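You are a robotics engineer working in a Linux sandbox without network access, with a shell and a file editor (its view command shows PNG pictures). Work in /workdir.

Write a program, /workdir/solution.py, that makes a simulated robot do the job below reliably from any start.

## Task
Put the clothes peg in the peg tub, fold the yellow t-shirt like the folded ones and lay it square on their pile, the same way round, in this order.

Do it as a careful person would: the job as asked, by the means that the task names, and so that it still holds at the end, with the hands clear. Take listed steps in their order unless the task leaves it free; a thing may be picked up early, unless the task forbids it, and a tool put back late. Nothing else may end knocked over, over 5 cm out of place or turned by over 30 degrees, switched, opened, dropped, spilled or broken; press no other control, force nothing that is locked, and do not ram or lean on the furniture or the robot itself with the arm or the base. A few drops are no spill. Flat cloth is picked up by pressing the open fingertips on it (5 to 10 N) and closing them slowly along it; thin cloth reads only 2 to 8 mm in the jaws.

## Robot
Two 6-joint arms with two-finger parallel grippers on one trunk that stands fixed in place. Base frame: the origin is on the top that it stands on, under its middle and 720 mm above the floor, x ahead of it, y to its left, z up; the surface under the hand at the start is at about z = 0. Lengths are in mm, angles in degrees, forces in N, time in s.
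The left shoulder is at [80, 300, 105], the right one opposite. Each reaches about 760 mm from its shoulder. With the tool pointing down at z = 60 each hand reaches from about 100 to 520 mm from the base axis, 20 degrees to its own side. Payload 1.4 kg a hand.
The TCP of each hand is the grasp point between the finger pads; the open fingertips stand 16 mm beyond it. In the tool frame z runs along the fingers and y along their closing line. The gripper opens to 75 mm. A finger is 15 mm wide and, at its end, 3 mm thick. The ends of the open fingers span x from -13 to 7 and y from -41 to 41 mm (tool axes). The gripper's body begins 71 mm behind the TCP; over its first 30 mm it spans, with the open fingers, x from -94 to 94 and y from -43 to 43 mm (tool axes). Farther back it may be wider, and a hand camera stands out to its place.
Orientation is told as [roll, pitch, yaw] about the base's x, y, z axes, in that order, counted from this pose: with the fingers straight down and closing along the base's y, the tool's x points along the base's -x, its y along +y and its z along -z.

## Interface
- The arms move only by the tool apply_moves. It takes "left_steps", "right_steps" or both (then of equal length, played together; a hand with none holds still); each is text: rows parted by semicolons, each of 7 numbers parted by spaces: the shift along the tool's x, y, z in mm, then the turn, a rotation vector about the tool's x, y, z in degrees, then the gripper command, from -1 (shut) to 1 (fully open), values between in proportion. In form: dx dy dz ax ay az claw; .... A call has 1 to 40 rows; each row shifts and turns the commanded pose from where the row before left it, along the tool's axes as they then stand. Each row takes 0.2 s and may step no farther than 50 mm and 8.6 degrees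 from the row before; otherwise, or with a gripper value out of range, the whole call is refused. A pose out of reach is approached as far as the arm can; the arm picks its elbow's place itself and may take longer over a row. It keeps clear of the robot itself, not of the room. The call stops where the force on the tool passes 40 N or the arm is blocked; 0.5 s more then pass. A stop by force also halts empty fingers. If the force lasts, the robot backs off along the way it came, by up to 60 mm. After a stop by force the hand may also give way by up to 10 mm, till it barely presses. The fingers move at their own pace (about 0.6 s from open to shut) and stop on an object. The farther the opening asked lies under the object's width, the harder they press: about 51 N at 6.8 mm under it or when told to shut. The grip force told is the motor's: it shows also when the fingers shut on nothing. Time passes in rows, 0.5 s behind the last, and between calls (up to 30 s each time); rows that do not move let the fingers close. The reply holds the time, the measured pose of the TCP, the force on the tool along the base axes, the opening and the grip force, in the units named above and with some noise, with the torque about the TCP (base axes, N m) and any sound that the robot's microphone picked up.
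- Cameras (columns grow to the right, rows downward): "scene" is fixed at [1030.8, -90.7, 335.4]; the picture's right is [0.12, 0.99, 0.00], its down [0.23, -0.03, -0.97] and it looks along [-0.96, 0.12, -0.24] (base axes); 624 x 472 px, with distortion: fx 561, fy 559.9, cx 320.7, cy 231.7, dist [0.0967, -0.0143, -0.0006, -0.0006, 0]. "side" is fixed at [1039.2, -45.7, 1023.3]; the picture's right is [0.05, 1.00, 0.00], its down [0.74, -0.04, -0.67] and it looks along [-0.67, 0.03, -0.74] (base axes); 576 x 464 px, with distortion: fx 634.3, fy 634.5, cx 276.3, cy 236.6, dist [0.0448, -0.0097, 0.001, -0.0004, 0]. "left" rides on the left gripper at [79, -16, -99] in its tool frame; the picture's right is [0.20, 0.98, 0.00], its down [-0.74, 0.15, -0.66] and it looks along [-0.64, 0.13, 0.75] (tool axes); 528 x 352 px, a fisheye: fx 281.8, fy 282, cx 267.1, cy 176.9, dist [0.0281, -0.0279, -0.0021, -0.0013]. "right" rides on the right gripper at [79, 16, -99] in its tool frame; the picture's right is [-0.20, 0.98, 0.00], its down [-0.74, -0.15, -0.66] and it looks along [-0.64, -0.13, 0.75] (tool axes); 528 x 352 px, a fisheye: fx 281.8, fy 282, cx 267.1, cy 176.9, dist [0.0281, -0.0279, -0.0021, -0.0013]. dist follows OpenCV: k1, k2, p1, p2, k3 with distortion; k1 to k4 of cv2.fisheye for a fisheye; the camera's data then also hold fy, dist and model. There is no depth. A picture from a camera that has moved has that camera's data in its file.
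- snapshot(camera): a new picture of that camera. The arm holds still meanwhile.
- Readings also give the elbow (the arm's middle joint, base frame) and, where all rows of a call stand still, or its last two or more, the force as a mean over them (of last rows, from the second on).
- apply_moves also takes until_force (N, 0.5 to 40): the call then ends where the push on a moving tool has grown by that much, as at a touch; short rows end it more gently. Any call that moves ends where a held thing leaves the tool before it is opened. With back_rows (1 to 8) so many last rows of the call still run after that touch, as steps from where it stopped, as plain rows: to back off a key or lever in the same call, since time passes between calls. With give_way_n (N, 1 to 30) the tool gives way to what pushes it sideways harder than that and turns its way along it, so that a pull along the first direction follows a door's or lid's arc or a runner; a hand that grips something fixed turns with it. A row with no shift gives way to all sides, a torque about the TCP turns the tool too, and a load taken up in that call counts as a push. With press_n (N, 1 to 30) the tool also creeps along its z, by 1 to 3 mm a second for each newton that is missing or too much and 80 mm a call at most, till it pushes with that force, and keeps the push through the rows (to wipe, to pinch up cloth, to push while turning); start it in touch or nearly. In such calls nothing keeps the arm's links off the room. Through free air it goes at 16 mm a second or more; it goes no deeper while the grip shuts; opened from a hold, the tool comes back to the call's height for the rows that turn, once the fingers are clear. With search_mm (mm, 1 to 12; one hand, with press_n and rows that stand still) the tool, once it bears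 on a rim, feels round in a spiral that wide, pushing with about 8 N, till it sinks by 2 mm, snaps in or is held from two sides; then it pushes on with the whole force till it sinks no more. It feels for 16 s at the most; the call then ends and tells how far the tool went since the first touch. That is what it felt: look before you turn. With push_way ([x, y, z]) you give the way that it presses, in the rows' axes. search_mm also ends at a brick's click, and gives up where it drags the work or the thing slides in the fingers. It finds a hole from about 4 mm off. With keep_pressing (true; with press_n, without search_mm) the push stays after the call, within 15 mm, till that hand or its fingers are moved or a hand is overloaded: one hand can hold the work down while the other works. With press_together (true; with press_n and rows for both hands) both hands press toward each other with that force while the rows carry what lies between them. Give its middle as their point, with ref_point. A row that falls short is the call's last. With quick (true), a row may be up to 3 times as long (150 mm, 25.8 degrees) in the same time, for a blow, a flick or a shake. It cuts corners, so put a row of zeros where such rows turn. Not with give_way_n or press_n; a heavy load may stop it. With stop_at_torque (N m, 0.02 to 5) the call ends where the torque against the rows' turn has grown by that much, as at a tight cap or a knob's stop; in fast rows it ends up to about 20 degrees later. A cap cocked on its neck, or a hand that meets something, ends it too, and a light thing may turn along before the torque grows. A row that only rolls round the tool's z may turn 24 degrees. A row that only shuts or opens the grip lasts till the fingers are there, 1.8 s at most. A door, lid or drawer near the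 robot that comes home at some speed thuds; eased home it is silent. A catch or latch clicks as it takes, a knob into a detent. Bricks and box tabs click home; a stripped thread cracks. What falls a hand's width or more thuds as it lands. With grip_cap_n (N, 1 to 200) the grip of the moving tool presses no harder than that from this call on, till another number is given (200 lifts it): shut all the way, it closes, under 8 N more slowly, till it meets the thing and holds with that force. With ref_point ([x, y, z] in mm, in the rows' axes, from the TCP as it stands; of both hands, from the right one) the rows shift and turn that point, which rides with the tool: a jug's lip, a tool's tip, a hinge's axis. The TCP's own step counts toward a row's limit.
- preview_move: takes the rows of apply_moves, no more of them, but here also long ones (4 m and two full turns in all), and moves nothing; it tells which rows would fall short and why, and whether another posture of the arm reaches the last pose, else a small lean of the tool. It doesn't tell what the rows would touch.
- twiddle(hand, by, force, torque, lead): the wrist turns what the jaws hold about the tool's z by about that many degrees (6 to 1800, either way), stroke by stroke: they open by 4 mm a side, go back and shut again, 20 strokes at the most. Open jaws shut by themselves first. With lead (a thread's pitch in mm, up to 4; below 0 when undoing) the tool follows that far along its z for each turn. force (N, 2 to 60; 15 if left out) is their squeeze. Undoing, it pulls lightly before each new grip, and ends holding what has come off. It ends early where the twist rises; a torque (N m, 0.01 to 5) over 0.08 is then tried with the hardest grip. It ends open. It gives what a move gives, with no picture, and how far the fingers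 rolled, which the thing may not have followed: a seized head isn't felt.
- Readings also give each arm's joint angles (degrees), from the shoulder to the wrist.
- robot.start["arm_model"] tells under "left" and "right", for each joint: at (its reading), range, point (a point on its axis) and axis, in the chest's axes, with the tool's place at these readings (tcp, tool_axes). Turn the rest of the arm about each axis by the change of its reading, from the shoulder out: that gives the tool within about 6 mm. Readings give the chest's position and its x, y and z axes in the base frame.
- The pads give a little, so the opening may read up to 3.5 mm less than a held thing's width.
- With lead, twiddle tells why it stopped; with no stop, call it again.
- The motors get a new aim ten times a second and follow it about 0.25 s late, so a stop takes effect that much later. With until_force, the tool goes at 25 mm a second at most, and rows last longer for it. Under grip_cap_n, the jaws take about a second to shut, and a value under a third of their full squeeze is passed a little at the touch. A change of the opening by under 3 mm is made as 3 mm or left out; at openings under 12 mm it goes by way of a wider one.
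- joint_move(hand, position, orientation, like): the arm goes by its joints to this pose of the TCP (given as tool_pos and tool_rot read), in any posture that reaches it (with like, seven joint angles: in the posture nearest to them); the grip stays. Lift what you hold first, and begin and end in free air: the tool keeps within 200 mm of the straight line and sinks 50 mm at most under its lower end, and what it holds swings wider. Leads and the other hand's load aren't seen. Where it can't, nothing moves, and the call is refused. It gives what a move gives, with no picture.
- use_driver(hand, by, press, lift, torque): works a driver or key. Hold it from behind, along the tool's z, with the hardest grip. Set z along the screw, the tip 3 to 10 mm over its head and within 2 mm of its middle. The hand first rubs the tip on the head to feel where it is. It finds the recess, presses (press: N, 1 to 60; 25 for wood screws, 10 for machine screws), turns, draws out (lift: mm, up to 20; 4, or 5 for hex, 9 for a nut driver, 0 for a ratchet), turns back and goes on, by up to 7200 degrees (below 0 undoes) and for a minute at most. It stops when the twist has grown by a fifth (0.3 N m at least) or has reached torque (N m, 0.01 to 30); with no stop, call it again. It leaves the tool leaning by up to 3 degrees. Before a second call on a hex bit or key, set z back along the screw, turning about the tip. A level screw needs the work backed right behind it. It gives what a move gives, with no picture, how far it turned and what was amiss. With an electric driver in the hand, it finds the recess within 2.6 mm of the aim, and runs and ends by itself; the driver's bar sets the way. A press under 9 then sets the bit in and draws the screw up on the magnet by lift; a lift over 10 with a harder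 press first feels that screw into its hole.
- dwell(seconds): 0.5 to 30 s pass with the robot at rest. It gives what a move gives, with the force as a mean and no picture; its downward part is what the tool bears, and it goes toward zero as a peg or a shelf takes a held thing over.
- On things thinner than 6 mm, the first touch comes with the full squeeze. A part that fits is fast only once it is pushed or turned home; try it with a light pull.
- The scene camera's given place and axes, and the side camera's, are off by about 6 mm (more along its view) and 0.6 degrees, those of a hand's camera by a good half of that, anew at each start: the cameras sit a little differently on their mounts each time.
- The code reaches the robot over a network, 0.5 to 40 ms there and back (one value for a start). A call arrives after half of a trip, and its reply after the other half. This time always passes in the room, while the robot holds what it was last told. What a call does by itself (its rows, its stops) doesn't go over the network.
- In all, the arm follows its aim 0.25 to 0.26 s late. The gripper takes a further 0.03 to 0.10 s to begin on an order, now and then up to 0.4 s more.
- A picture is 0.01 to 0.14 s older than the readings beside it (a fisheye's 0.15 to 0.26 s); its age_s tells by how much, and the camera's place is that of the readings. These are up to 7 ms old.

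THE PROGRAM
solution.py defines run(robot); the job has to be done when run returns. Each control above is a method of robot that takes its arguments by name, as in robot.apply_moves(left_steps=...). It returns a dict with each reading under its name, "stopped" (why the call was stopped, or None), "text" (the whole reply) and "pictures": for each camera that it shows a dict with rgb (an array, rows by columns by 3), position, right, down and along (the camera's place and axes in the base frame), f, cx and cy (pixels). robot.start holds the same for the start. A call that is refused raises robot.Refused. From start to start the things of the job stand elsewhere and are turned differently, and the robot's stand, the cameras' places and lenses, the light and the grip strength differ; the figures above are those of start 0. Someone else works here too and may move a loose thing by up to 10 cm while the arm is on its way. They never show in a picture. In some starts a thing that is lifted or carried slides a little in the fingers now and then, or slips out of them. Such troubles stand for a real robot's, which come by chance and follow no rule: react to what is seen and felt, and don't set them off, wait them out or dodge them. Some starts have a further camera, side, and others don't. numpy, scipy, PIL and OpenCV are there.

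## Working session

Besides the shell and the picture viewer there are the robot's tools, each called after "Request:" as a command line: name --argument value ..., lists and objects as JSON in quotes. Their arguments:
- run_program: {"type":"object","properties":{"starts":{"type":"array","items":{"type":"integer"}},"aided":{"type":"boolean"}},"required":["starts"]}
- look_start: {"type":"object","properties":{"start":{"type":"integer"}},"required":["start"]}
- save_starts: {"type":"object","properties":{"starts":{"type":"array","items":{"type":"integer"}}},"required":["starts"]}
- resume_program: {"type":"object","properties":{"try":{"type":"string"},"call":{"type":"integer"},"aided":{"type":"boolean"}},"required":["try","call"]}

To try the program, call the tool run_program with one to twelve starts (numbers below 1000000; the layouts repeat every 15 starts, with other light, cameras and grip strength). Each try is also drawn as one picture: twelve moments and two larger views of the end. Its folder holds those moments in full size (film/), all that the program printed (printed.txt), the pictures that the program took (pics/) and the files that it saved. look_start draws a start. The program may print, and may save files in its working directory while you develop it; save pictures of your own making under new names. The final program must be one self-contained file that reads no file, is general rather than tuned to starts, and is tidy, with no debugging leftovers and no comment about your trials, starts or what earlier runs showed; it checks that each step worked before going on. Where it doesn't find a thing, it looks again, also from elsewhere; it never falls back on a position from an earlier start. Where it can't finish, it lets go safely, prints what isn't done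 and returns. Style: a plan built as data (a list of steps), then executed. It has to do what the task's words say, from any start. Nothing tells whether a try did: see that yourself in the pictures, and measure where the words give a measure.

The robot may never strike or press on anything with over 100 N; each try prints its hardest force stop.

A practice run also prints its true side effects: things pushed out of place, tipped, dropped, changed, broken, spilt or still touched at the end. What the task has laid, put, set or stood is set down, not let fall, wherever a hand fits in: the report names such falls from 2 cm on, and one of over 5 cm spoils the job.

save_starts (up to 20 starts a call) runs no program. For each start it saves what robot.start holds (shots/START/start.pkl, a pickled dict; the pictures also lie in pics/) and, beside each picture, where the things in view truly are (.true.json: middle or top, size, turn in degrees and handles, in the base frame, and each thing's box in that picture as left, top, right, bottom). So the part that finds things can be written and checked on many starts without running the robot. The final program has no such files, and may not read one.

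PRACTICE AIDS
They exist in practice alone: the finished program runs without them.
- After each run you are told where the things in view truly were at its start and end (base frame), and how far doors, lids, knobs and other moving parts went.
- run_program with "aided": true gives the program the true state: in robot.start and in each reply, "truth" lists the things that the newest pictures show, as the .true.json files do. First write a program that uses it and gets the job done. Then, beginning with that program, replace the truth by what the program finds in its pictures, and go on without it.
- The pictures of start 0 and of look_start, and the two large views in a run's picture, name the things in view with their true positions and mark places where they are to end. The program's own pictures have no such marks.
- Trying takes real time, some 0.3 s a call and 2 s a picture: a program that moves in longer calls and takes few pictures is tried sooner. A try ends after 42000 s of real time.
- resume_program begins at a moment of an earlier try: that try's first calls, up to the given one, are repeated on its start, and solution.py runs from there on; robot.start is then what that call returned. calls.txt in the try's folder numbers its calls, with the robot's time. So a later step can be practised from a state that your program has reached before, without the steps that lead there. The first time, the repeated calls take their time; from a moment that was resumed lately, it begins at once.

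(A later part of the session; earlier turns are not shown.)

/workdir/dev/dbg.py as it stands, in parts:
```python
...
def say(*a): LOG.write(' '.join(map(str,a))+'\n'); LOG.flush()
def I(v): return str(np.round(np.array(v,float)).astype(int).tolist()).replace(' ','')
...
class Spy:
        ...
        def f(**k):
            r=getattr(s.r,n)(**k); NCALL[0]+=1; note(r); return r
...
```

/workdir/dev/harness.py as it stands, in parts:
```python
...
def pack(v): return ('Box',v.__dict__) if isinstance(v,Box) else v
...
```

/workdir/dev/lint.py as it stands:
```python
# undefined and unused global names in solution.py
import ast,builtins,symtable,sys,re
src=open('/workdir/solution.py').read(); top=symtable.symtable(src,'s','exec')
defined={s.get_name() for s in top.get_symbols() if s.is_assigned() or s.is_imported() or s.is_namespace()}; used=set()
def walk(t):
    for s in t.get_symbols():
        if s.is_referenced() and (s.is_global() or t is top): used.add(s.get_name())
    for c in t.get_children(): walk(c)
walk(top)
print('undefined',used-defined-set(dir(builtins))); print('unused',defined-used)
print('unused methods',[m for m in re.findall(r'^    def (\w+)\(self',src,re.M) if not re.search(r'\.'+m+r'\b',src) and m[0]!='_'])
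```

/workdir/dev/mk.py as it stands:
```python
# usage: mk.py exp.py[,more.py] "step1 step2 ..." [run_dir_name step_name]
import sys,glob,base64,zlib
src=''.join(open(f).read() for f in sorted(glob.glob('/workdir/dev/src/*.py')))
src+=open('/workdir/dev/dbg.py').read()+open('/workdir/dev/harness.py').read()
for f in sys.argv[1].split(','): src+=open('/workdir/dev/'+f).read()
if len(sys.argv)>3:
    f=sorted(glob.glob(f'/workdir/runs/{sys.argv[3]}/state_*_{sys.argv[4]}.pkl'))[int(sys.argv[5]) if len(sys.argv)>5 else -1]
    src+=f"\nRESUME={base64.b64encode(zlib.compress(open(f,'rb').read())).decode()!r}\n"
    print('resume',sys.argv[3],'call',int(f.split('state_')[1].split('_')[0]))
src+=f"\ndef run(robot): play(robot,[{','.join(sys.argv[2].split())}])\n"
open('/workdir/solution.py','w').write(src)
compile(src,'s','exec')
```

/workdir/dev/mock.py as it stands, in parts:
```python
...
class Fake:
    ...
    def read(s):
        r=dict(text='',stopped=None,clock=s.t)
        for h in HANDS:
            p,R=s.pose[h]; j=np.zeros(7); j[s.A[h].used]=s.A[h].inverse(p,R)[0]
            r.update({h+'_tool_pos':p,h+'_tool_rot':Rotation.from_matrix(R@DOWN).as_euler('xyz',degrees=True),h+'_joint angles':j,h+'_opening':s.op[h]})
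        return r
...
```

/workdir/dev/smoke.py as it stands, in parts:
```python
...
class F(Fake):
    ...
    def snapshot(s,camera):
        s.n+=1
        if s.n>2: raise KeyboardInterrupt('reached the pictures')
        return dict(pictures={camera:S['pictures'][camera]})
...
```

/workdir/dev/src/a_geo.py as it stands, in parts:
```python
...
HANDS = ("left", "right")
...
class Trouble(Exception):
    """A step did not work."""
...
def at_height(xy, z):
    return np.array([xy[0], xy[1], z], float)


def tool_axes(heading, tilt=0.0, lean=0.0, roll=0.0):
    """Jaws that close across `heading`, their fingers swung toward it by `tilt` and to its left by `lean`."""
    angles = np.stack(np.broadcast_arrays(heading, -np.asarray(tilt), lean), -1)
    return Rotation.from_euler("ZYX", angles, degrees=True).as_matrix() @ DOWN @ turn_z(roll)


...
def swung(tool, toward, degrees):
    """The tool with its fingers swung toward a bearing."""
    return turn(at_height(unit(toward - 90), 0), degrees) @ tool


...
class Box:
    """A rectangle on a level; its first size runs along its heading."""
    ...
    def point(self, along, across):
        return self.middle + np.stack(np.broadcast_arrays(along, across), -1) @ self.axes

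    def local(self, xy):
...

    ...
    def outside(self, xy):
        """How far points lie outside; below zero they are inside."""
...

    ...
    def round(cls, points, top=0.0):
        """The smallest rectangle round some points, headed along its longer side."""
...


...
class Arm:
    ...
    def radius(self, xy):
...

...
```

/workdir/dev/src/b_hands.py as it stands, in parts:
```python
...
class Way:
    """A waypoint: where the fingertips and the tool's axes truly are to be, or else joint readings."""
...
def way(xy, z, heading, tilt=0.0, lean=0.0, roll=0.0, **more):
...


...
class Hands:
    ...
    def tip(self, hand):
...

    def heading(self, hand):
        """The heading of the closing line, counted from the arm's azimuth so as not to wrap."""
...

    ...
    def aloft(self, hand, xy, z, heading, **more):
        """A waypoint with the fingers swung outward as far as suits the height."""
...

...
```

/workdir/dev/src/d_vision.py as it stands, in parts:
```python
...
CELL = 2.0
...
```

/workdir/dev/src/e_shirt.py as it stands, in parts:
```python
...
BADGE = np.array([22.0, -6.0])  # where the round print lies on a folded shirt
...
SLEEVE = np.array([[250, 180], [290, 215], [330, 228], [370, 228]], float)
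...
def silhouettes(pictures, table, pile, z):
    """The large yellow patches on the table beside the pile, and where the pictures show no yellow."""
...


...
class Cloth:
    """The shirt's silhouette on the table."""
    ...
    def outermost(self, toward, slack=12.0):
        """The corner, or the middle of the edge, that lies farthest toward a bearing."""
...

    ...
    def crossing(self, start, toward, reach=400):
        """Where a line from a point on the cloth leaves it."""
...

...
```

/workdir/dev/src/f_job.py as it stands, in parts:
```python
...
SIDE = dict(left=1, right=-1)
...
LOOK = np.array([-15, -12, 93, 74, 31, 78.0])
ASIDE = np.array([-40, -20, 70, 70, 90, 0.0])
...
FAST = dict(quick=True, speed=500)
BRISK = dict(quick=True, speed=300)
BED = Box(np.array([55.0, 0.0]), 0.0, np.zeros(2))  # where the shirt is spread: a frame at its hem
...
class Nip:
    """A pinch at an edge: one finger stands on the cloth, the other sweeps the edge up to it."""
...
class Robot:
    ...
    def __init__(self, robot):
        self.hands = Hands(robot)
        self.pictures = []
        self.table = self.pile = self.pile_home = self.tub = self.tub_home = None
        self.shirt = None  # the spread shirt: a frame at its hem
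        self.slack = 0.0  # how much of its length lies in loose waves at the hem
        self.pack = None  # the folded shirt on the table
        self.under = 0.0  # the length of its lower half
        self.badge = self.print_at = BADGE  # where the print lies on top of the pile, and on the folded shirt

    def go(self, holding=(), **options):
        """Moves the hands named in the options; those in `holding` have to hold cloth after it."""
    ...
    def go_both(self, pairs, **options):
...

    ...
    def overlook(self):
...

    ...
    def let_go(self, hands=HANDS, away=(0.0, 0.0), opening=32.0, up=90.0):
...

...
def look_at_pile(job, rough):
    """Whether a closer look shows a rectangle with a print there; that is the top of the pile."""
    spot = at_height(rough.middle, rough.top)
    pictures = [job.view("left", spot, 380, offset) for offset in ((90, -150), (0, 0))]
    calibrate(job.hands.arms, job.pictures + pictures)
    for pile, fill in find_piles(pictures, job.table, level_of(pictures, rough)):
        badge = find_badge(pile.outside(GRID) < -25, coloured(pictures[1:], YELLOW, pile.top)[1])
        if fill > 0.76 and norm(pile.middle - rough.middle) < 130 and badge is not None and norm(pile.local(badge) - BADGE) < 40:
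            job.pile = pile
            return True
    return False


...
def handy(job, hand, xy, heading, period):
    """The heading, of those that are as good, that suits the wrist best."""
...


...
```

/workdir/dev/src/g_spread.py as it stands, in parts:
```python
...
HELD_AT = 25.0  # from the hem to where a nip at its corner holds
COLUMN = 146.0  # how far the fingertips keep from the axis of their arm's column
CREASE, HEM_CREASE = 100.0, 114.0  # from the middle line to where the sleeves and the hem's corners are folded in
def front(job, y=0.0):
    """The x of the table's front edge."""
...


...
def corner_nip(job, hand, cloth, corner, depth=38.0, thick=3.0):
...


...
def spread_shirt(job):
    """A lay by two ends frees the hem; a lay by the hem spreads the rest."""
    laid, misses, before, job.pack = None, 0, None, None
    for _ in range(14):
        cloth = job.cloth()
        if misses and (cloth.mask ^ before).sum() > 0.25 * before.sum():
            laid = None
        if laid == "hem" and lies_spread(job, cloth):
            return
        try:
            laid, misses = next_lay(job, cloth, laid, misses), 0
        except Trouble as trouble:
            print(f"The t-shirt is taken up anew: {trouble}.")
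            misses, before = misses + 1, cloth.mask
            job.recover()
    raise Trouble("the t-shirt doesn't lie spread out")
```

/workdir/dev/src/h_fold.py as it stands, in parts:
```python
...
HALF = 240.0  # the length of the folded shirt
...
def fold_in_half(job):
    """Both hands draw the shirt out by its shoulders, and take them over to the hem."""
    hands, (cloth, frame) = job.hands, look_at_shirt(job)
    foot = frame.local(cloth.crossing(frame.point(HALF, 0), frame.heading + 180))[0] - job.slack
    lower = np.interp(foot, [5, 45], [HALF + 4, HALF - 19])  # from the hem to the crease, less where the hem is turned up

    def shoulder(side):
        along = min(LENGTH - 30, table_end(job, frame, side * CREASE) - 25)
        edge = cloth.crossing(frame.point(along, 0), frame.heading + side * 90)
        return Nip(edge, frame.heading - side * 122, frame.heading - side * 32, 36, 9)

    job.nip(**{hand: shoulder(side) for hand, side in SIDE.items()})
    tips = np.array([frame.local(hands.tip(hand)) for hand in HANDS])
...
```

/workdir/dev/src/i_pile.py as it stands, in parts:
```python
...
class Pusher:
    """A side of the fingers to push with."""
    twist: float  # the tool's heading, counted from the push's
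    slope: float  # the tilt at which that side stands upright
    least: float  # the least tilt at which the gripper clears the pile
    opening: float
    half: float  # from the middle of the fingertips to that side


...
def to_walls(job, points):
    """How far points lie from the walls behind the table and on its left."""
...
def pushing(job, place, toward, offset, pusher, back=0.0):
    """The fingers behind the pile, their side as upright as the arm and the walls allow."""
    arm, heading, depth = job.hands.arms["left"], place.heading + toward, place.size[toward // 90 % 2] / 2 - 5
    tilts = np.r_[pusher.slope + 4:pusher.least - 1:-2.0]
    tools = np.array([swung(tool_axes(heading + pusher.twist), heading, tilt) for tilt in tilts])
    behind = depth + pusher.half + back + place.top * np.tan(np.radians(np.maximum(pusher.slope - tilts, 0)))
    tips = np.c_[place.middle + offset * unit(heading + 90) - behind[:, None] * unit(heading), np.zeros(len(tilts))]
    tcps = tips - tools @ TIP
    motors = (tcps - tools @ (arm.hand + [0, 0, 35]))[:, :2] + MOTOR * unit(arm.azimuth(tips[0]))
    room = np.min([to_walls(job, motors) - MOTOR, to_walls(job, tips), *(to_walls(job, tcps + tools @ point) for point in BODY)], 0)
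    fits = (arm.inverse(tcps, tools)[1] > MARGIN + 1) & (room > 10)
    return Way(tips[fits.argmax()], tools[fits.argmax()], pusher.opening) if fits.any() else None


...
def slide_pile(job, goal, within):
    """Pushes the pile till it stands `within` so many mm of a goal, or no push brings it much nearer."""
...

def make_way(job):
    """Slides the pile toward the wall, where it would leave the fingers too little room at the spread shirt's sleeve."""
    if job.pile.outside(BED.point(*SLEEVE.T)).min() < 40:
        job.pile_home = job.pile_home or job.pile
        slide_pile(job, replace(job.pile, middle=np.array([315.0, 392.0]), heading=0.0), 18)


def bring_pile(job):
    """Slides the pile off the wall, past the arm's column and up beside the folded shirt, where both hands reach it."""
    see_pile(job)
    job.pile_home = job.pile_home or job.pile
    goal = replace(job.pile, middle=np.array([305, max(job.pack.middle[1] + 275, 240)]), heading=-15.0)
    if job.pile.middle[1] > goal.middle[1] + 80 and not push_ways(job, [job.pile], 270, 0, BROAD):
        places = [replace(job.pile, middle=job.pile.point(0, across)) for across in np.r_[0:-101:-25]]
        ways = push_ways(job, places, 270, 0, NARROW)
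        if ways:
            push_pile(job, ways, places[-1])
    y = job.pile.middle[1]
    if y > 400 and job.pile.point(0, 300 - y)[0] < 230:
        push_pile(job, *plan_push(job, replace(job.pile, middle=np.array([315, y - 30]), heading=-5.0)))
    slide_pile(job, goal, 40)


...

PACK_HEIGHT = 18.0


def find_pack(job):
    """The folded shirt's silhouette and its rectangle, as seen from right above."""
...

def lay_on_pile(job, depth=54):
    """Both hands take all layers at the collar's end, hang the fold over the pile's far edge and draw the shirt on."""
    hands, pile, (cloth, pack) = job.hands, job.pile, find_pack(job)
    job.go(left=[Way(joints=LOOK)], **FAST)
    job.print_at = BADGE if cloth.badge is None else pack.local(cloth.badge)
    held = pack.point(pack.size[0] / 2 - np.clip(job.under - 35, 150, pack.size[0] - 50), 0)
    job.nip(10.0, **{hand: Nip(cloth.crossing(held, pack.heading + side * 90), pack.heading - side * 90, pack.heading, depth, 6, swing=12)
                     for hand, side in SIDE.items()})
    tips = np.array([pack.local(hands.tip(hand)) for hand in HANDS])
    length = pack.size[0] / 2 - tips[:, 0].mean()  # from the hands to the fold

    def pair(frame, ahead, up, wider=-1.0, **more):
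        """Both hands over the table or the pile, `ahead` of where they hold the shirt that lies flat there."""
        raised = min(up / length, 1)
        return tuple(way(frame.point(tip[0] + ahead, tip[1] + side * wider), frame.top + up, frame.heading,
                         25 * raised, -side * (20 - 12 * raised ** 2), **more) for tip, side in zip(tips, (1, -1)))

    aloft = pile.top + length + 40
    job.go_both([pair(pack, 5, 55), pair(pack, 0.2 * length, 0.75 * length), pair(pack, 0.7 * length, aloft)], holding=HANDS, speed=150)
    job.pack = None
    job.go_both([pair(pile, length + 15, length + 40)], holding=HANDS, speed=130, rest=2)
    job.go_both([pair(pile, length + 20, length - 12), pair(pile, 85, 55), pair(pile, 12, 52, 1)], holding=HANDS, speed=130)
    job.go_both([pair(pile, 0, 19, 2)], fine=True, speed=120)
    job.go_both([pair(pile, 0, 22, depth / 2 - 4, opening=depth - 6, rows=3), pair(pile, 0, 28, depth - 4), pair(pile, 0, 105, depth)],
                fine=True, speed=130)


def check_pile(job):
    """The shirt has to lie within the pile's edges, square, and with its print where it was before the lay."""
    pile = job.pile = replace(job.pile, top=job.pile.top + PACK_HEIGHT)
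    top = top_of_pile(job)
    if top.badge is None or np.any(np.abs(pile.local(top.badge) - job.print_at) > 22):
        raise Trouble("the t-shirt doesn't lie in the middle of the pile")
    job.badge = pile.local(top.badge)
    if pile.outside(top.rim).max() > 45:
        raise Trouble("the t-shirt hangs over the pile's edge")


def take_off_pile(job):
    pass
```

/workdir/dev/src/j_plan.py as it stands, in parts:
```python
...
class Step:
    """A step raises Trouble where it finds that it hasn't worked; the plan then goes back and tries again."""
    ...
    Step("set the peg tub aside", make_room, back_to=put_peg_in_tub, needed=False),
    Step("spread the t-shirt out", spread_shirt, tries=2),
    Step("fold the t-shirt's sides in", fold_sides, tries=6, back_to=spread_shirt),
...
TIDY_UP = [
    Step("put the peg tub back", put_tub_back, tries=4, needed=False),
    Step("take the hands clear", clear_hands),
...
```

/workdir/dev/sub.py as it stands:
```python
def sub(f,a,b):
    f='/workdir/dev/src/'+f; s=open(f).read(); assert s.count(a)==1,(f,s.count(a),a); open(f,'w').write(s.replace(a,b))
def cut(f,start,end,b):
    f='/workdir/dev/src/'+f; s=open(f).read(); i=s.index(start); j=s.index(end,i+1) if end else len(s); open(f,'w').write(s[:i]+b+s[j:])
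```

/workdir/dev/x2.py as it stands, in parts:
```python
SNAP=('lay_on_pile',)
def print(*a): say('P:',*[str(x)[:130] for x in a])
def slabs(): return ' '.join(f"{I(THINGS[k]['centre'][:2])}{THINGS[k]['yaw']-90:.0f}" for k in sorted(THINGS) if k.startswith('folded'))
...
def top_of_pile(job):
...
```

View /workdir/runs/066_start174/film.png

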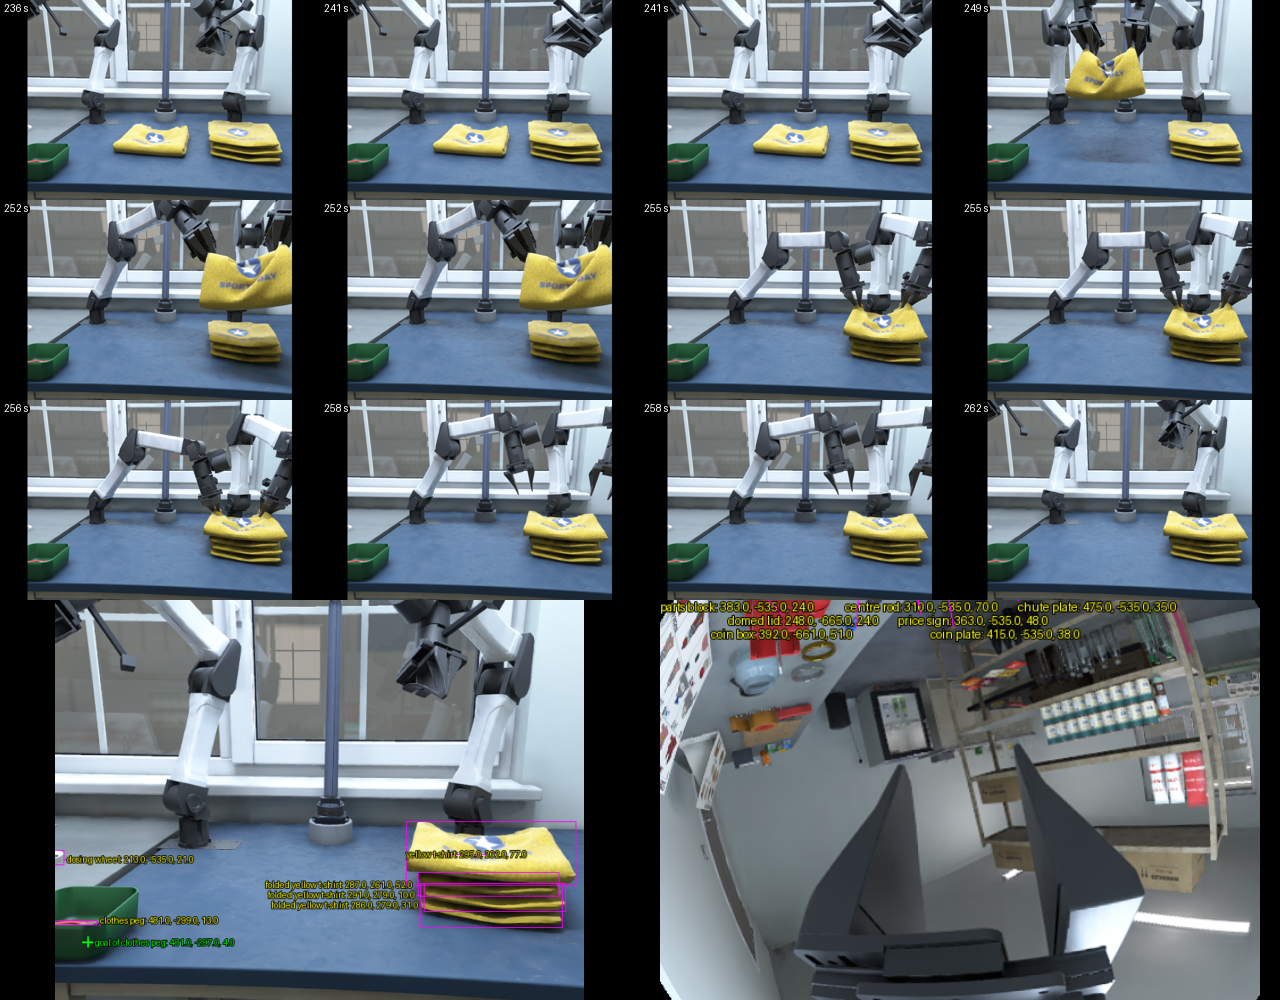

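```bash
cd /workdir; cat >> dev/x2.py <<'EOF'
def pat(job):
    pile=job.pile; base=pile.top-PACK_HEIGHT
    for along,across,head in (75,88,90),(0,88,90),(88,55,0):
        def pair(z,**m): return tuple(way(pile.point(along,s*across),base+z,pile.heading+(s*-head if head else 0),0,0,0,opening=60,**m) for s in (1,-1))
        def one(z,s,**m):
            xy=pile.point(along,s*across); h='left' if s>0 else 'right'
            return Way(at_height(xy,base+z),swung(tool_axes(handy(job,h,xy,pile.heading+head,180)),pile.heading-s*90,18),60,**m)
        job.go_both([(one(z,1),one(z,-1)) for z in (110,70)],**BRISK)
        job.go_both([(one(z,1),one(z,-1)) for z in (10,)],fine=True,touching=True,speed=130)
        job.go_both([(one(z,1),one(z,-1)) for z in (90,)],speed=200)
        top_of_pile(job); t=THINGS['yellow t-shirt']; say('after pat',t['top_z'],t['centre'],t['corners'])
        job.hands.robot.snapshot(camera='scene')
EOF
python3 dev/mk.py x2.py "lay_on_pile checked pat" 063_start174 bring_pile
```

```text
resume 063_start174 call 170
```

Request:
resume_program --try "063_start174" --call 170 --aided true

```text
start 174: the program ran to its end; ended at 294 s after 43 calls; force stops 0; side effects: st pile was pushed out of place; picture: runs/067_start174/film.png
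truly, at the start (base frame, mm): clothes peg middle [426.0, -77.0, 9.0], turned 175.0 degrees; tub top [290.0, -122.0, 4.0], turned 69.0 degrees; yellow t-shirt middle [203.0, 168.0, 26.0], its own corners (two of the hem, then the upper outer ends) [[249.0, 207.0, 6.0], [238.0, 154.0, 2.0], [184.0, 197.0, 1.0], [248.0, 29.0, 7.0]], the middle of its top edge [176.0, 120.0, 2.0], 20% lying open; peg tub middle [290.0, -122.0, 25.0], turned 69.0 degrees; price sign middle [363.0, -535.0, 48.0], turned 90.0 degrees; coin plate middle [415.0, -535.0, 38.0], turned 90.0 degrees; parts block middle [383.0, -535.0, 24.0], turned 90.0 degrees; chute plate middle [475.0, -535.0, 35.0], turned 90.0 degrees; centre rod middle [310.0, -535.0, 70.0], turned 90.0 degrees; dosing wheel middle [213.0, -535.0, 21.0], turned 90.0 degrees; folded yellow t-shirt middle [295.0, 644.0, 31.0], turned 75.0 degrees; folded yellow t-shirt middle [301.0, 643.0, 52.0], turned 73.0 degrees; folded yellow t-shirt middle [302.0, 647.0, 10.0], turned 72.0 degrees; coin box middle [392.0, -661.0, 51.0], turned 105.0 degrees; domed lid middle [248.0, -665.0, 24.0], turned 90.0 degrees
truly, at the end (base frame, mm): clothes peg middle [481.0, -299.0, 13.0], turned -90.0 degrees; tub top [481.0, -297.0, 4.0], turned 90.0 degrees; yellow t-shirt middle [296.0, 263.0, 75.0], its own corners (two of the hem, then the upper outer ends) [[185.0, 206.0, 66.0], [240.0, 314.0, 73.0], [290.0, 258.0, 77.0], [301.0, 257.0, 67.0]], the middle of its top edge [179.0, 287.0, 68.0], 29% lying open; folded yellow t-shirt middle [286.0, 260.0, 52.0], turned 80.0 degrees; folded yellow t-shirt middle [286.0, 279.0, 31.0], turned 81.0 degrees; folded yellow t-shirt middle [291.0, 279.0, 10.0], turned 78.0 degrees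; centre rod middle [310.0, -535.0, 70.0], turned 90.0 degrees; price sign middle [363.0, -535.0, 48.0], turned 90.0 degrees; dosing wheel middle [213.0, -535.0, 21.0], turned 90.0 degrees; coin plate middle [415.0, -535.0, 38.0], turned 90.0 degrees; parts block middle [383.0, -535.0, 24.0], turned 90.0 degrees; chute plate middle [475.0, -535.0, 35.0], turned 90.0 degrees; coin box middle [392.0, -661.0, 51.0], turned 105.0 degrees; domed lid middle [248.0, -665.0, 24.0], turned 90.0 degrees
```

```bash
cd /workdir; cut -c1-260 runs/067_start174/log.txt | tail -n +9 | grep -v "in pile\|top_of_pile\|view"; SIDE=4 python3 dev/lastv.py 067
```

```text
[179 32s 246+2.0] nip |l [221,53,0]e[1,4,1] h-6 t16 lv-16 F[-1,4,11] op7.0 |r [209,-74,2]e[2,0,3] h-6 t17 lv17 F[-1,-3,13] op7.8
[180 72s 249+3.1] lay_on_pile |l [339,37,264]e[-3,-2,-1] h-10 t30 lv-10 F[-7,5,-10] op6.8 |r [330,-84,266]e[-1,2,1] h-2 t30 lv10 F[-3,-3,-6] op7.5
[182 116s 252+3.1] lay_on_pile |l [425,296,264]e[-1,-1,-1] h-15 t31 lv-6 F[-2,0,-3] op6.8 |r [401,172,263]e[-1,-3,-2] h-1 t54 lv36 F[-2,-3,-2] op7.3
[184 154s 255+3.0] lay_on_pile |l [258,336,104]e[4,1,0] h-14 t20 lv-18 F[2,-1,1] op6.8 |r [231,209,102]e[2,1,-2] h-9 t20 lv19 F[0,0,0] op7.3
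[186 167s 256+1.0] lay_on_pile |l [243,338,73]e[0,-1,2] h-13 t20 lv-20 F[5,0,3] op6.8 |r [220,210,77]e[3,1,6] h-11 t21 lv21 F[4,10,3] op7.3
[188 185s 258+2.2] lay_on_pile |l [250,390,153]e[-3,0,-4] h-16 t22 lv-11 F[1,-2,-2] op47.8 |r [202,157,154]e[-5,-2,-3] h-8 t20 lv15 F[-3,-12,-7] op48.1
== checked
ONPILE rim [-121,-110] [120,117] out 11 rect [1,3] 2 [225,220] badge [13,6] was [20,3] |true [[-98,-104],[107,-105],[101,115],[-118,84]] neck [-110,8] top 110.0 slab [-3,1] 2
== pat
[193 191s 266+3.4] pat |l [379,328,123]e[-1,-1,1] h78 t17 lv-4 F[-5,-1,-2] op59.5 |r [348,155,124]e[3,-2,2] h78 t28 lv-4 F[-7,-11,-6] op60.1
[194 197s 267+1.1] pat |l [382,329,68]e[2,0,6] h78 t18 lv-1 F[5,3,5] op59.5 |r [344,158,70]e[0,1,8] h78 t22 lv-2 F[-5,-7,0] op60.3
[195 208s 268+1.3] pat |l [381,329,140]e[1,-1,-2] h78 t17 lv-7 F[4,1,-1] op59.5 |r [346,156,140]e[1,-1,-2] h78 t31 lv-5 F[0,0,-1] op60.1
TOP rim [-122,-110] [121,118] out 13 rect [2,4] 1 [226,222] badge [15,7]
after pat 106.0 [296.0, 262.0, 76.0] [[170.0, 175.0, 80.0], [375.0, 138.0, 77.0], [407.0, 356.0, 73.0], [207.0, 380.0, 81.0]]
[200 214s 276+3.3] pat |l [308,344,123]e[1,0,1] h78 t17 lv-2 F[5,4,3] op60.3 |r [273,174,124]e[2,2,2] h78 t24 lv-2 F[6,10,3] op60.1
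[201 222s 278+1.2] pat |l [307,343,67]e[0,-1,5] h79 t18 lv-0 F[0,1,6] op60.1 |r [272,172,69]e[0,0,7] h78 t19 lv-0 F[1,2,4] op60.1
[202 232s 279+1.1] pat |l [308,344,139]e[1,-1,-3] h78 t17 lv-5 F[-5,-2,-3] op60.3 |r [272,173,139]e[1,1,-3] h78 t26 lv-2 F[-4,-10,-6] op60.1
TOP rim [-121,-112] [119,118] out 13 rect [1,3] 2 [226,223] badge [13,5]
after pat 97.0 [295.0, 263.0, 75.0] [[169.0, 176.0, 79.0], [375.0, 138.0, 77.0], [407.0, 356.0, 73.0], [206.0, 379.0, 79.0]]
[207 238s 287+3.7] pat |l [386,294,122]e[0,-1,0] h-13 t18 lv-17 F[3,0,3] op59.8 |r [366,186,122]e[2,-1,0] h-9 t32 lv31 F[-9,-10,-4] op60.1
[208 245s 288+1.2] pat |l [385,293,74]e[-1,-1,12] h-12 t18 lv-18 F[0,0,8] op59.5 |r [366,189,82]e[2,3,20] h-10 t26 lv26 F[-8,-12,-1] op60.1
[209 255s 289+1.2] pat |l [387,294,140]e[1,0,-2] h-14 t18 lv-16 F[0,-1,-1] op59.8 |r [364,186,139]e[0,0,-3] h-9 t33 lv32 F[-6,-8,-3] op60.1
TOP rim [-122,-110] [119,120] out 15 rect [2,5] 2 [226,223] badge [14,7]
after pat 97.0 [296.0, 263.0, 75.0] [[170.0, 176.0, 79.0], [376.0, 138.0, 79.0], [409.0, 355.0, 70.0], [206.0, 379.0, 79.0]]
```

View /workdir/view/a.png

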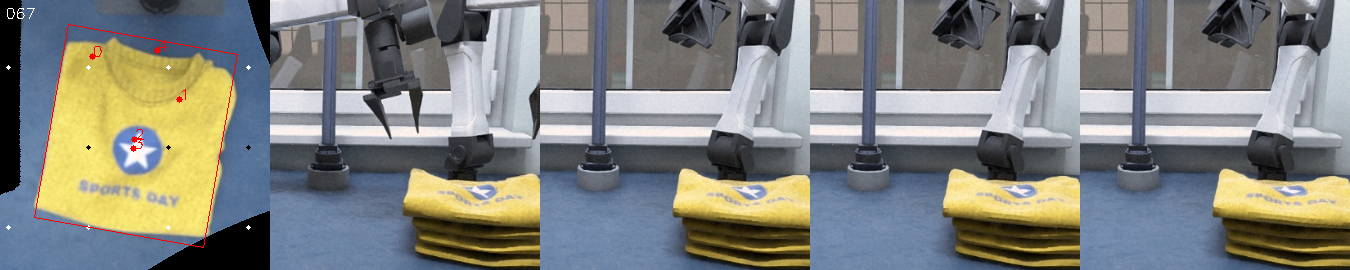

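```bash
cd /workdir; grep -n "def take_off_pile" -A32 dev/old/i_pile_drag.py 2>/dev/null || grep -rn "def take_off_pile" -A32 old/i_pile_drag.py; sed -n 110,177p dev/src/d_vision.py; cat dev/sum2.py; cat dev/x3.py
```

```text
89:def take_off_pile(job):
90-    """Lifts the shirt straight off the pile, so as not to drag the others along, and lays it on the table."""
91-    hands, pile = job.hands, job.pile
92-    if any(patch.sum() * CELL ** 2 > 25000 for patch in silhouettes(job.overlook(), job.table, pile, 3.0)[0]):
93-        return
94-    job.go(right=[Way(joints=ASIDE)], **FAST)
95-    heading = job.nip(left=Nip(pile.point(20, 10), pile.heading - 90, pile.heading, 54, 3, pile.top + 10))["left"][0]
96-    over, goal = pile.point(20, -30), np.array([min(330, front(job) - 150), job.middle])
97-    path = (over, 200), (over, 350), (over, 520), (goal, 520), (goal + [-40, -60], 250), (goal + [-60, -120], 40)
98-    job.go(left=[hands.aloft("left", xy, z, heading - 30 * (xy is not over)) for xy, z in path], holding=["left"], **BRISK)
99-    job.let_go(["left"], opening=45)
        order = np.argsort(values)
        order = order[values[order] > 0]
        total = np.cumsum(weights[order])
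        return values[order][total.argmax()]

    def fit(heading):
        x, y = (points @ unit(heading), points @ unit(heading + 90))
        front = reach(x, votes * (np.abs(y) < 350))
        left, right = (reach(sign * y, votes * (x < front)) for sign in (1, -1))
        box = Box(np.zeros(2), heading, np.array([front + 100, left + right]))
        box.middle = box.point((front - 100) / 2, (left - right) / 2)
        return votes[box.outside(points) < 0].sum(), box

    return max((fit(heading) for heading in np.r_[-6:6.1:0.5]), key=lambda found: found[0])[1]


def find_peg(pictures, table):
    mask = cv2.morphologyEx(np.uint8(coloured(pictures, RED, PEG_HEIGHT / 2)[0]), cv2.MORPH_OPEN, disc(2))
    for patch in patches(cv2.dilate(mask, disc(12)), 2000):
        points = GRID[patch & (mask > 0)]
        along = np.linalg.eigh(np.cov(points.T))[1][:, 1]
        peg = Box(np.zeros(2), bearing(along), np.zeros(2), PEG_HEIGHT)
        local = peg.local(points)
        peg.middle, peg.size = peg.point((local[:, 0].min() + local[:, 0].max()) / 2, local[:, 1].mean()), np.ptp(local, axis=0)
        if len(points) * CELL ** 2 > 350 and 50 < peg.size[0] < 120 and peg.size[1] < 50 and table.outside(peg.middle) < -10:
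            return peg
    return None


def find_tub(pictures, table):
    mask = coloured(pictures, GREEN, TUB_HEIGHT)[0] & (table.outside(GRID) < 20)
    for patch in patches(cv2.morphologyEx(np.uint8(mask), cv2.MORPH_OPEN, disc(3)), 2500):
        tub = Box.round(GRID[patch], TUB_HEIGHT)
        if tub.size.min() > 80 and np.ptp(tub.size) < 20:
            return tub
    return None


def find_piles(pictures, table, top):
    """Rectangles round the large yellow patches, headed away from the robot, with how well they are filled."""
    mask = ndimage.binary_fill_holes(coloured(pictures, YELLOW, top)[0] & (table.outside(GRID) < 10))
    found = []
    for patch in patches(cv2.morphologyEx(np.uint8(mask), cv2.MORPH_OPEN, disc(32)), 10000):
        near = mask & (Box.round(GRID[patch]).outside(GRID) < 15)
        points = GRID[cv2.morphologyEx(np.uint8(near), cv2.MORPH_OPEN, disc(10)) > 0]
        box = Box.round(points, top).facing(0)
        hull = cv2.contourArea(cv2.convexHull(np.float32(points)))
        found.append((hull / box.size.prod(), box, len(points) * CELL ** 2 / box.size.prod()))
    return [item[1:] for item in sorted(found, key=lambda item: -item[0])]


def lies_in(picture, table, box, colour, z):
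    """Whether a picture shows a colour in a box, and next to none of it round about."""
    off = box.outside(GRID[coloured([picture], colour, z)[0] & (table.outside(GRID) < -25)])
    return (off < 10).sum() * CELL ** 2 > 300 and (off < 10).sum() > 0.93 * (off < 60).sum()


def level_of(pictures, box):
    """The height at which two pictures agree best about the print in the middle of a box."""
    grid = box.point(*np.meshgrid(np.r_[-60:100:2.0], np.r_[-70:70:2.0]))
    tints = [blueness(picture.rgb) for picture in pictures]

    def likeness(z):
        (a, seen_a), (b, seen_b) = (from_above(picture, tint, z, grid=grid) for picture, tint in zip(pictures, tints))
        both = seen_a & seen_b
        return np.corrcoef(a[both], b[both])[0, 1] if both.mean() > 0.3 else -1

    return max(np.r_[10:150:1.0], key=likeness)
# sum2.py RUN [starts] : one short story per try
import sys,re,glob
run=sys.argv[1]
for d in sorted(glob.glob(f'/workdir/runs/{run}_start*')):
    s=d.split('start')[1]
    if len(sys.argv)>2 and s not in sys.argv[2:]: continue
    out=[]; k=-1
    for l in open(d+'/log.txt'):
        l=l.rstrip(); m=re.match(r'\[(\d+) (\d+)s (\d+)\+\S+ (\w+)',l)
        if m:
            t=m[2]
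            if m[4]=='overlook': k+=1
            if 'stopped' in l: out.append('!'+m[4][:8]+('-slip' if 'left the tool' in l else '-force'))
            elif 'out of reach' in l: out.append('!'+m[4][:8]+'-reach')
        elif l.startswith('fit'):
            w=l.split(); out.append(f"{k}:{w[1][0].upper() if w[1]!='None' else '-'}{'f' if w[3]=='-1' else ''}{'h' if w[5]!='None' else ''}")
        elif l.startswith('span'): out.append('s'+l[5:])
        elif l.startswith('neck'):
            w=l.split()
            if out and not out[-1].startswith(('#fold','n')): out.append(f"n({w[1][:-3]},{w[2]},{w[3][2:]})")
        elif l.startswith('== '):
            n=l[3:]
            if n in('fold_sides','take_off_pile'): out.append('#'+n[:4])
        elif l.startswith('pack'): out.append(f'\n     {k}:'+re.sub(r'^pack \S+ \S+ ','pack ',l))
        elif l.startswith('ONPILE'): out.append('\n     '+re.sub(r' \[\[.*\]\]','',l)+'\n    ')
        elif l.startswith('P:'):
            if 'forced' not in l: out.append('<'+re.sub(r'^P: [^:]*: ','',l)[:42]+'>')
        elif l.startswith(('FAILED','ENOUGH')): out.append(l[:200])
    print(s,f'L{int(s)%15}',' '.join(out),t)
def print(*a): say('P:',*[str(x)[:130] for x in a])
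def slabs(): return ' '.join(f"{I(THINGS[k]['centre'][:2])}{THINGS[k]['yaw']-90:.0f}" for k in sorted(THINGS) if k.startswith('folded'))
_pp=push_pile
def push_pile(job,w,p):
    a=job.pile; c=p.middle-a.middle
    tl=[round(np.degrees(np.arcsin(x.tool[:2,2]@c/norm(c)))) for x in w]
    say('PUSH',I(a.middle),round(a.heading),'->',I(p.middle),round(p.heading),'sl',round(wrap(bearing(c)-(a.heading+p.heading)/2,90)),'at',I(a.local(w[0].tip)),'tw',round(wrap(bearing(w[0].tool[:,1])-90-bearing(c))/90)*90,'tilt',tl[0],tl[len(tl)//2],tl[-1]); _pp(job,w,p)
_sp=see_pile
def see_pile(job):
    try: _sp(job)
    finally: p=job.pile; say('SEEN',I(p.middle),round(p.heading),'true',slabs())
def pushes(job):
    job.tub=Box(np.array([480,-300.]),0,np.array([100.,100])); c=job.cloth(); h=job.hands
    take_up(job,left=corner_nip(job,'left',c,c.around(c.rim.mean(0),90)+[60,0]))
    job.go(left=[h.aloft('left',xy,z,-30) for xy,z in (((330,150),450),((300,-120),450),((300,-120),120))],right=[Way(joints=ASIDE),Way(),Way()],**BRISK); job.let_go(['left'],opening=60)
    c=job.cloth(); job.pack=Box.round(c.rim,20); job.pack.middle[1]=min(job.pack.middle[1],5)
    say('==',I(job.pack.corners())); attempt(job,bring_pile); job.pack=None
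    say('== back'); attempt(job,put_pile_back)
    clear_hands(job)
```

```bash
cd /workdir; cat > /tmp/e.py <<'EOF'
exec(open('/workdir/dev/sub.py').read())
sub('i_pile.py','''    least: float  # the least tilt at which the gripper clears the pile
''','''    least: float  # the least tilt at which the gripper clears three folded shirts
''')
sub('i_pile.py','''    tilts = np.r_[pusher.slope + 4:pusher.least - 1:-2.0]
''','''    tilts = np.r_[pusher.slope + 4:pusher.least + 0.8 * max(place.top - 62, 0) - 1:-2.0]
''')
cut('i_pile.py','def make_way','def bring_pile','''def make_way(job):
    """Slides the pile toward the wall, where it would leave the fingers too little room at the spread shirt's sleeve."""
    job.pack = None
    if job.pile.outside(BED.point(*SLEEVE.T)).min() < 40:
        job.pile_home = job.pile_home or job.pile
        goal = np.array([315, 480 - max(195 - to_walls(job, np.array([315, 480])), 0)])
        slide_pile(job, replace(job.pile, middle=goal, heading=0.0), 18)


''')
sub('i_pile.py','''PACK_HEIGHT = 18.0
''','''PACK_HEIGHT = 18.0
ALL_LAYERS = 5.0  # mm between the jaws that tell of both halves of the folded shirt
''')
cut('i_pile.py','def lay_on_pile',None,'''def lay_on_pile(job, depth=54):
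    """Both hands take all layers at the collar's end, hang the fold over the pile's far edge and draw the shirt on."""
    hands, pile, (cloth, pack) = job.hands, job.pile, find_pack(job)
    if hands.arms["right"].radius(pile.point(130, -60)) > 670:
        raise Trouble("the right hand doesn't reach the pile")
    job.go(left=[Way(joints=LOOK)], **FAST)
    job.print_at = BADGE if cloth.badge is None else pack.local(cloth.badge)
    held = pack.point(pack.size[0] / 2 - np.clip(job.under - 35, 150, pack.size[0] - 50), 0)
    job.nip(10.0, **{hand: Nip(cloth.crossing(held, pack.heading + side * 90), pack.heading - side * 90, pack.heading,
                               depth, thick=6, swing=12) for hand, side in SIDE.items()})
    tips = np.array([pack.local(hands.tip(hand)) for hand in HANDS])
    length = pack.size[0] / 2 - tips[:, 0].mean()  # from the hands to the fold

    def pair(frame, ahead, up, wider=-1.0, **more):
        """Both hands over the table or the pile, `ahead` of where they hold the shirt that lies flat there."""
        raised = min(up / length, 1)
        return tuple(way(frame.point(tip[0] + ahead, tip[1] + side * wider), frame.top + up, frame.heading,
                         25 * raised, -side * (20 - 12 * raised ** 2), **more) for tip, side in zip(tips, (1, -1)))

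    def release(frame):
        job.go_both([pair(frame, 0, 19, 2)], fine=True, speed=120)
        job.go_both([pair(frame, 0, 22, depth / 2 - 4, opening=depth - 6, rows=3), pair(frame, 0, 28, depth - 4),
                     pair(frame, 0, 105, depth)], fine=True, speed=130)

    if min(map(hands.opening, HANDS)) < ALL_LAYERS:
        release(pack)
        raise Trouble("the hands didn't catch all layers of the folded t-shirt")
    for pairs in ([pair(pack, 5, 55), pair(pack, 0.2 * length, 0.75 * length), pair(pack, 0.7 * length, pile.top + length + 40)],
                  [pair(pile, length + 15, length + 40), pair(pile, length + 15, length + 40, rows=2)],
                  [pair(pile, length + 20, length - 12), pair(pile, 85, 55), pair(pile, 14, 52, 1)]):
        job.go_both(pairs, speed=135)
        if min(map(hands.opening, HANDS)) < ALL_LAYERS - 0.5:
            raise Trouble("the folded t-shirt has come undone")
    release(pile)


def pat_smooth(job):
    """The open fingers press down the sides of the shirt on the pile."""
    pile = job.pile

    def pat(along, up):
        spots = {hand: pile.point(along, side * 88) for hand, side in SIDE.items()}
        return tuple(Way(at_height(xy, pile.top + up), swung(tool_axes(handy(job, hand, xy, pile.heading + 90, 180)),
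                                                            pile.heading - SIDE[hand] * 90, 18), 60) for hand, xy in spots.items())

    for along in -5, 70:
        job.go_both([pat(along, 100), pat(along, 70)], **BRISK)
        job.go_both([pat(along, 10)], fine=True, touching=True, speed=130)
        job.go_both([pat(along, 100)])


def check_pile(job):
    """The shirt has to lie within the pile's edges, square, and with its print where it was before the lay."""
    pile = job.pile = replace(job.pile, top=job.pile_home.top + PACK_HEIGHT)
    top = top_of_pile(job)
    if top.badge is None or np.any(np.abs(pile.local(top.badge) - job.print_at) > 18):
        raise Trouble("the t-shirt doesn't lie in the middle of the pile")
    job.badge = pile.local(top.badge)
    if pile.outside(top.rim).max() > 35:
        raise Trouble("the t-shirt hangs over the pile's edge")


def take_off_pile(job):
    """Lifts a shirt that lies on or against the pile straight up, so as not to drag the others along, and lays it on the table."""
    hands, job.badge = job.hands, BADGE
    pile = job.pile = replace(job.pile, top=job.pile_home.top)
    pictures, nip = job.overlook(), Nip(pile.point(20, 25), pile.heading - 90, pile.heading, 54, 3, pile.top + 4)
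    if any(patch.sum() * CELL ** 2 > 25000 for patch in silhouettes(pictures, job.table, pile, 3.0)[0]):
        cloth = Cloth(pictures, job.table, pile)
        if pile.outside(cloth.rim).min() > 30:
            return
        nip = corner_nip(job, "left", cloth, cloth.outermost(-90))
    job.go(right=[Way(joints=ASIDE)], **FAST)
    job.nip(left=nip)
    over, goal = hands.tip("left")[:2], np.array([min(330, front(job) - 150), -40])
    path = (over, 200), (over, 350), (over, 520), (goal, 520), (goal + [-30, -50], 250), (goal + [-60, -110], 40)
    job.go(left=[hands.aloft("left", xy, z, hands.heading("left")) for xy, z in path], holding=["left"], **BRISK)
    job.let_go(["left"], opening=45)
''')
sub('h_fold.py','[HALF + 4, HALF - 19]','[HALF - 4, HALF - 22]')
sub('f_job.py','''        self.shirt = None  # the spread''','''        self.lays = 0  # how often the shirt has been taken up to spread it
        self.shirt = None  # the spread''')
sub('g_spread.py','''    laid, misses, before, job.pack = None, 0, None, None
    for _ in range(14):
''','''    laid, misses, before = None, 0, None
    while job.lays < MOST_LAYS:
''')
sub('g_spread.py','''            return
        try:
            laid, misses = next_lay''','''            return
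        job.lays += 1
        try:
            laid, misses = next_lay''')
sub('g_spread.py','''COLUMN = 146.0''','''MOST_LAYS = 45
COLUMN = 146.0''')
cut('j_plan.py','    Step("spread the t-shirt out"','    Step("put the peg tub back"','''    Step("slide the pile out of the way", make_way, tries=2, needed=False),
    Step("spread the t-shirt out", spread_shirt),
    Step("fold the t-shirt's sides in", fold_sides, tries=8, back_to=make_way),
    Step("fold the t-shirt in half", fold_in_half, tries=6, back_to=fold_sides),
    Step("get the t-shirt folded like those on the pile", check_pack, tries=8, back_to=make_way, needed=False),
    Step("bring the pile within reach of both hands", bring_pile, needed=False),
    Step("lay the t-shirt on the pile", lay_on_pile, tries=6, back_to=check_pack, remedy=take_off_pile),
    Step("pat the t-shirt smooth", pat_smooth, tries=1, needed=False),
    Step("get the t-shirt square on the pile", check_pile, tries=4, back_to=make_way, remedy=take_off_pile),
]
TIDY_UP = [
    Step("put the pile back", put_pile_back, needed=False),
''')
EOF
python3 /tmp/e.py; python3 - <<'EOF'
s=open('/workdir/dev/x2.py').read()
s=s[:s.index('def pat(job)')]
s+='''def scene(job):
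    job.hands.robot.snapshot(camera='scene'); t=THINGS['yellow t-shirt']; s=THINGS['folded yellow t-shirt2']; f=Box(np.array(s['centre'][:2]),s['yaw']-90,np.array([244,215.]))
    say('scene',I(f.local(np.array(t['corners']))),'neck',I(f.local(np.array(t['neck']))),'top',t['top_z'],slabs(),'home',I(job.pile_home.middle),round(job.pile_home.heading))
'''
s=s.replace("SNAP=('lay_on_pile',)","SNAP=()")
open('/workdir/dev/x2.py','w').write(s)
EOF
cat dev/t_push.py | head -40; python3 dev/mk.py x2.py "lay_on_pile pat_smooth checked scene put_pile_back scene bring_pile scene take_off_pile scene make_way scene" 063_start174 bring_pile; python3 dev/lint.py
```

```text
exec(open('/workdir/dev/mock.py').read())
import time
def see_pile(job): pass
_pp=push_pile
def push_pile(job,w,p,*g):
    a=job.pile; c=p.middle-a.middle
    tl=[round(np.degrees(np.arcsin(x.tool[:2,2]@c/norm(c)))) for x in w]
    print('   push',I(a.middle),round(a.heading),'->',I(p.middle),round(p.heading),'slant',round(wrap(bearing(c)-(a.heading+p.heading)/2,90)),'at',I(a.local(w[0].tip)),'twist',round(wrap(bearing(w[0].tool[:,1])-90-bearing(c))/90)*90,'tilt',tl[0],tl[len(tl)//2],tl[-1]); _pp(job,w,p,*g)
for i in map(int,sys.argv[1:]):
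    job=mock(i); print('layout',i); wall={1:780,7:587,14:587}.get(i,828); r=job.table.corners()[0,1]; job.table.middle[1]=(wall+r)/2; job.table.size[1]=wall-r
    job.pack=replace(job.bed,middle=job.bed.point(220,0),size=np.array([230,220.])); synth(job,job.pack.corners())
    job.under=200
    try: make_way(job); print("   bring"); bring_pile(job); os.environ.get("LAY") and lay_on_pile(job); print("   back"); put_pile_back(job)
    except Trouble as t: print('TROUBLE',t)
resume 063_start174 call 170
undefined set()
unused {'peek', 'CL', '_snap', 'run', 'cKDTree'}
unused methods ['on_level']
```

```bash
cd /workdir; cat > /tmp/e.py <<'EOF'
exec(open('/workdir/dev/sub.py').read())
sub('i_pile.py','''.min() < 40:
        job.pile_home''','''.min() < 40:
        look_at_pile(job, job.pile)
        job.pile_home''')
sub('i_pile.py','top=job.pile_home.top + PACK_HEIGHT','top=job.pile_top + PACK_HEIGHT')
sub('i_pile.py','top=job.pile_home.top)','top=job.pile_top)')
sub('f_job.py','''            job.pile = pile
''','''            job.pile, job.pile_top = pile, pile.top
''')
sub('f_job.py','''        self.lays = 0''','''        self.pile_top = 0.0  # without the shirt
        self.lays = 0''')
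EOF
python3 /tmp/e.py; cat >> dev/x2.py <<'EOF'
def fix(job): job.pile_top=job.pile.top
EOF
python3 dev/mk.py x2.py "fix lay_on_pile pat_smooth checked scene put_pile_back scene bring_pile scene take_off_pile scene make_way scene" 063_start174 bring_pile; python3 dev/lint.py
```

```text
resume 063_start174 call 170
undefined set()
unused {'CL', 'cKDTree', '_snap', 'peek', 'run'}
unused methods ['on_level']
```

Request:
resume_program --try "063_start174" --call 170 --aided true

```text
start 174: the program ran to its end; ended at 351 s after 78 calls; force stops 2, the hardest at 40 N; side effects: st pile was pushed out of place; picture: runs/068_start174/film.png
truly, at the start (base frame, mm): clothes peg middle [426.0, -77.0, 9.0], turned 175.0 degrees; tub top [290.0, -122.0, 4.0], turned 69.0 degrees; yellow t-shirt middle [203.0, 168.0, 26.0], its own corners (two of the hem, then the upper outer ends) [[249.0, 207.0, 6.0], [238.0, 154.0, 2.0], [184.0, 197.0, 1.0], [248.0, 29.0, 7.0]], the middle of its top edge [176.0, 120.0, 2.0], 20% lying open; peg tub middle [290.0, -122.0, 25.0], turned 69.0 degrees; price sign middle [363.0, -535.0, 48.0], turned 90.0 degrees; coin plate middle [415.0, -535.0, 38.0], turned 90.0 degrees; parts block middle [383.0, -535.0, 24.0], turned 90.0 degrees; chute plate middle [475.0, -535.0, 35.0], turned 90.0 degrees; centre rod middle [310.0, -535.0, 70.0], turned 90.0 degrees; dosing wheel middle [213.0, -535.0, 21.0], turned 90.0 degrees; folded yellow t-shirt middle [295.0, 644.0, 31.0], turned 75.0 degrees; folded yellow t-shirt middle [301.0, 643.0, 52.0], turned 73.0 degrees; folded yellow t-shirt middle [302.0, 647.0, 10.0], turned 72.0 degrees; coin box middle [392.0, -661.0, 51.0], turned 105.0 degrees; domed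 lid middle [248.0, -665.0, 24.0], turned 90.0 degrees
truly, at the end (base frame, mm): clothes peg middle [481.0, -299.0, 13.0], turned -90.0 degrees; tub top [481.0, -297.0, 4.0], turned 90.0 degrees; yellow t-shirt middle [439.0, 579.0, 75.0], its own corners (two of the hem, then the upper outer ends) [[315.0, 567.0, 70.0], [403.0, 648.0, 74.0], [431.0, 574.0, 78.0], [437.0, 563.0, 67.0]], the middle of its top edge [337.0, 645.0, 68.0], 29% lying open; folded yellow t-shirt middle [429.0, 580.0, 52.0], turned 59.0 degrees; folded yellow t-shirt middle [426.0, 581.0, 31.0], turned 62.0 degrees; folded yellow t-shirt middle [424.0, 578.0, 10.0], turned 63.0 degrees; centre rod middle [310.0, -535.0, 70.0], turned 90.0 degrees; price sign middle [363.0, -535.0, 48.0], turned 90.0 degrees; dosing wheel middle [213.0, -535.0, 21.0], turned 90.0 degrees; coin plate middle [415.0, -535.0, 38.0], turned 90.0 degrees; parts block middle [383.0, -535.0, 24.0], turned 90.0 degrees; chute plate middle [475.0, -535.0, 35.0], turned 90.0 degrees; domed lid middle [248.0, -665.0, 24.0], turned 90.0 degrees; coin box middle [392.0, -661.0, 51.0], turned 105.0 degrees
```

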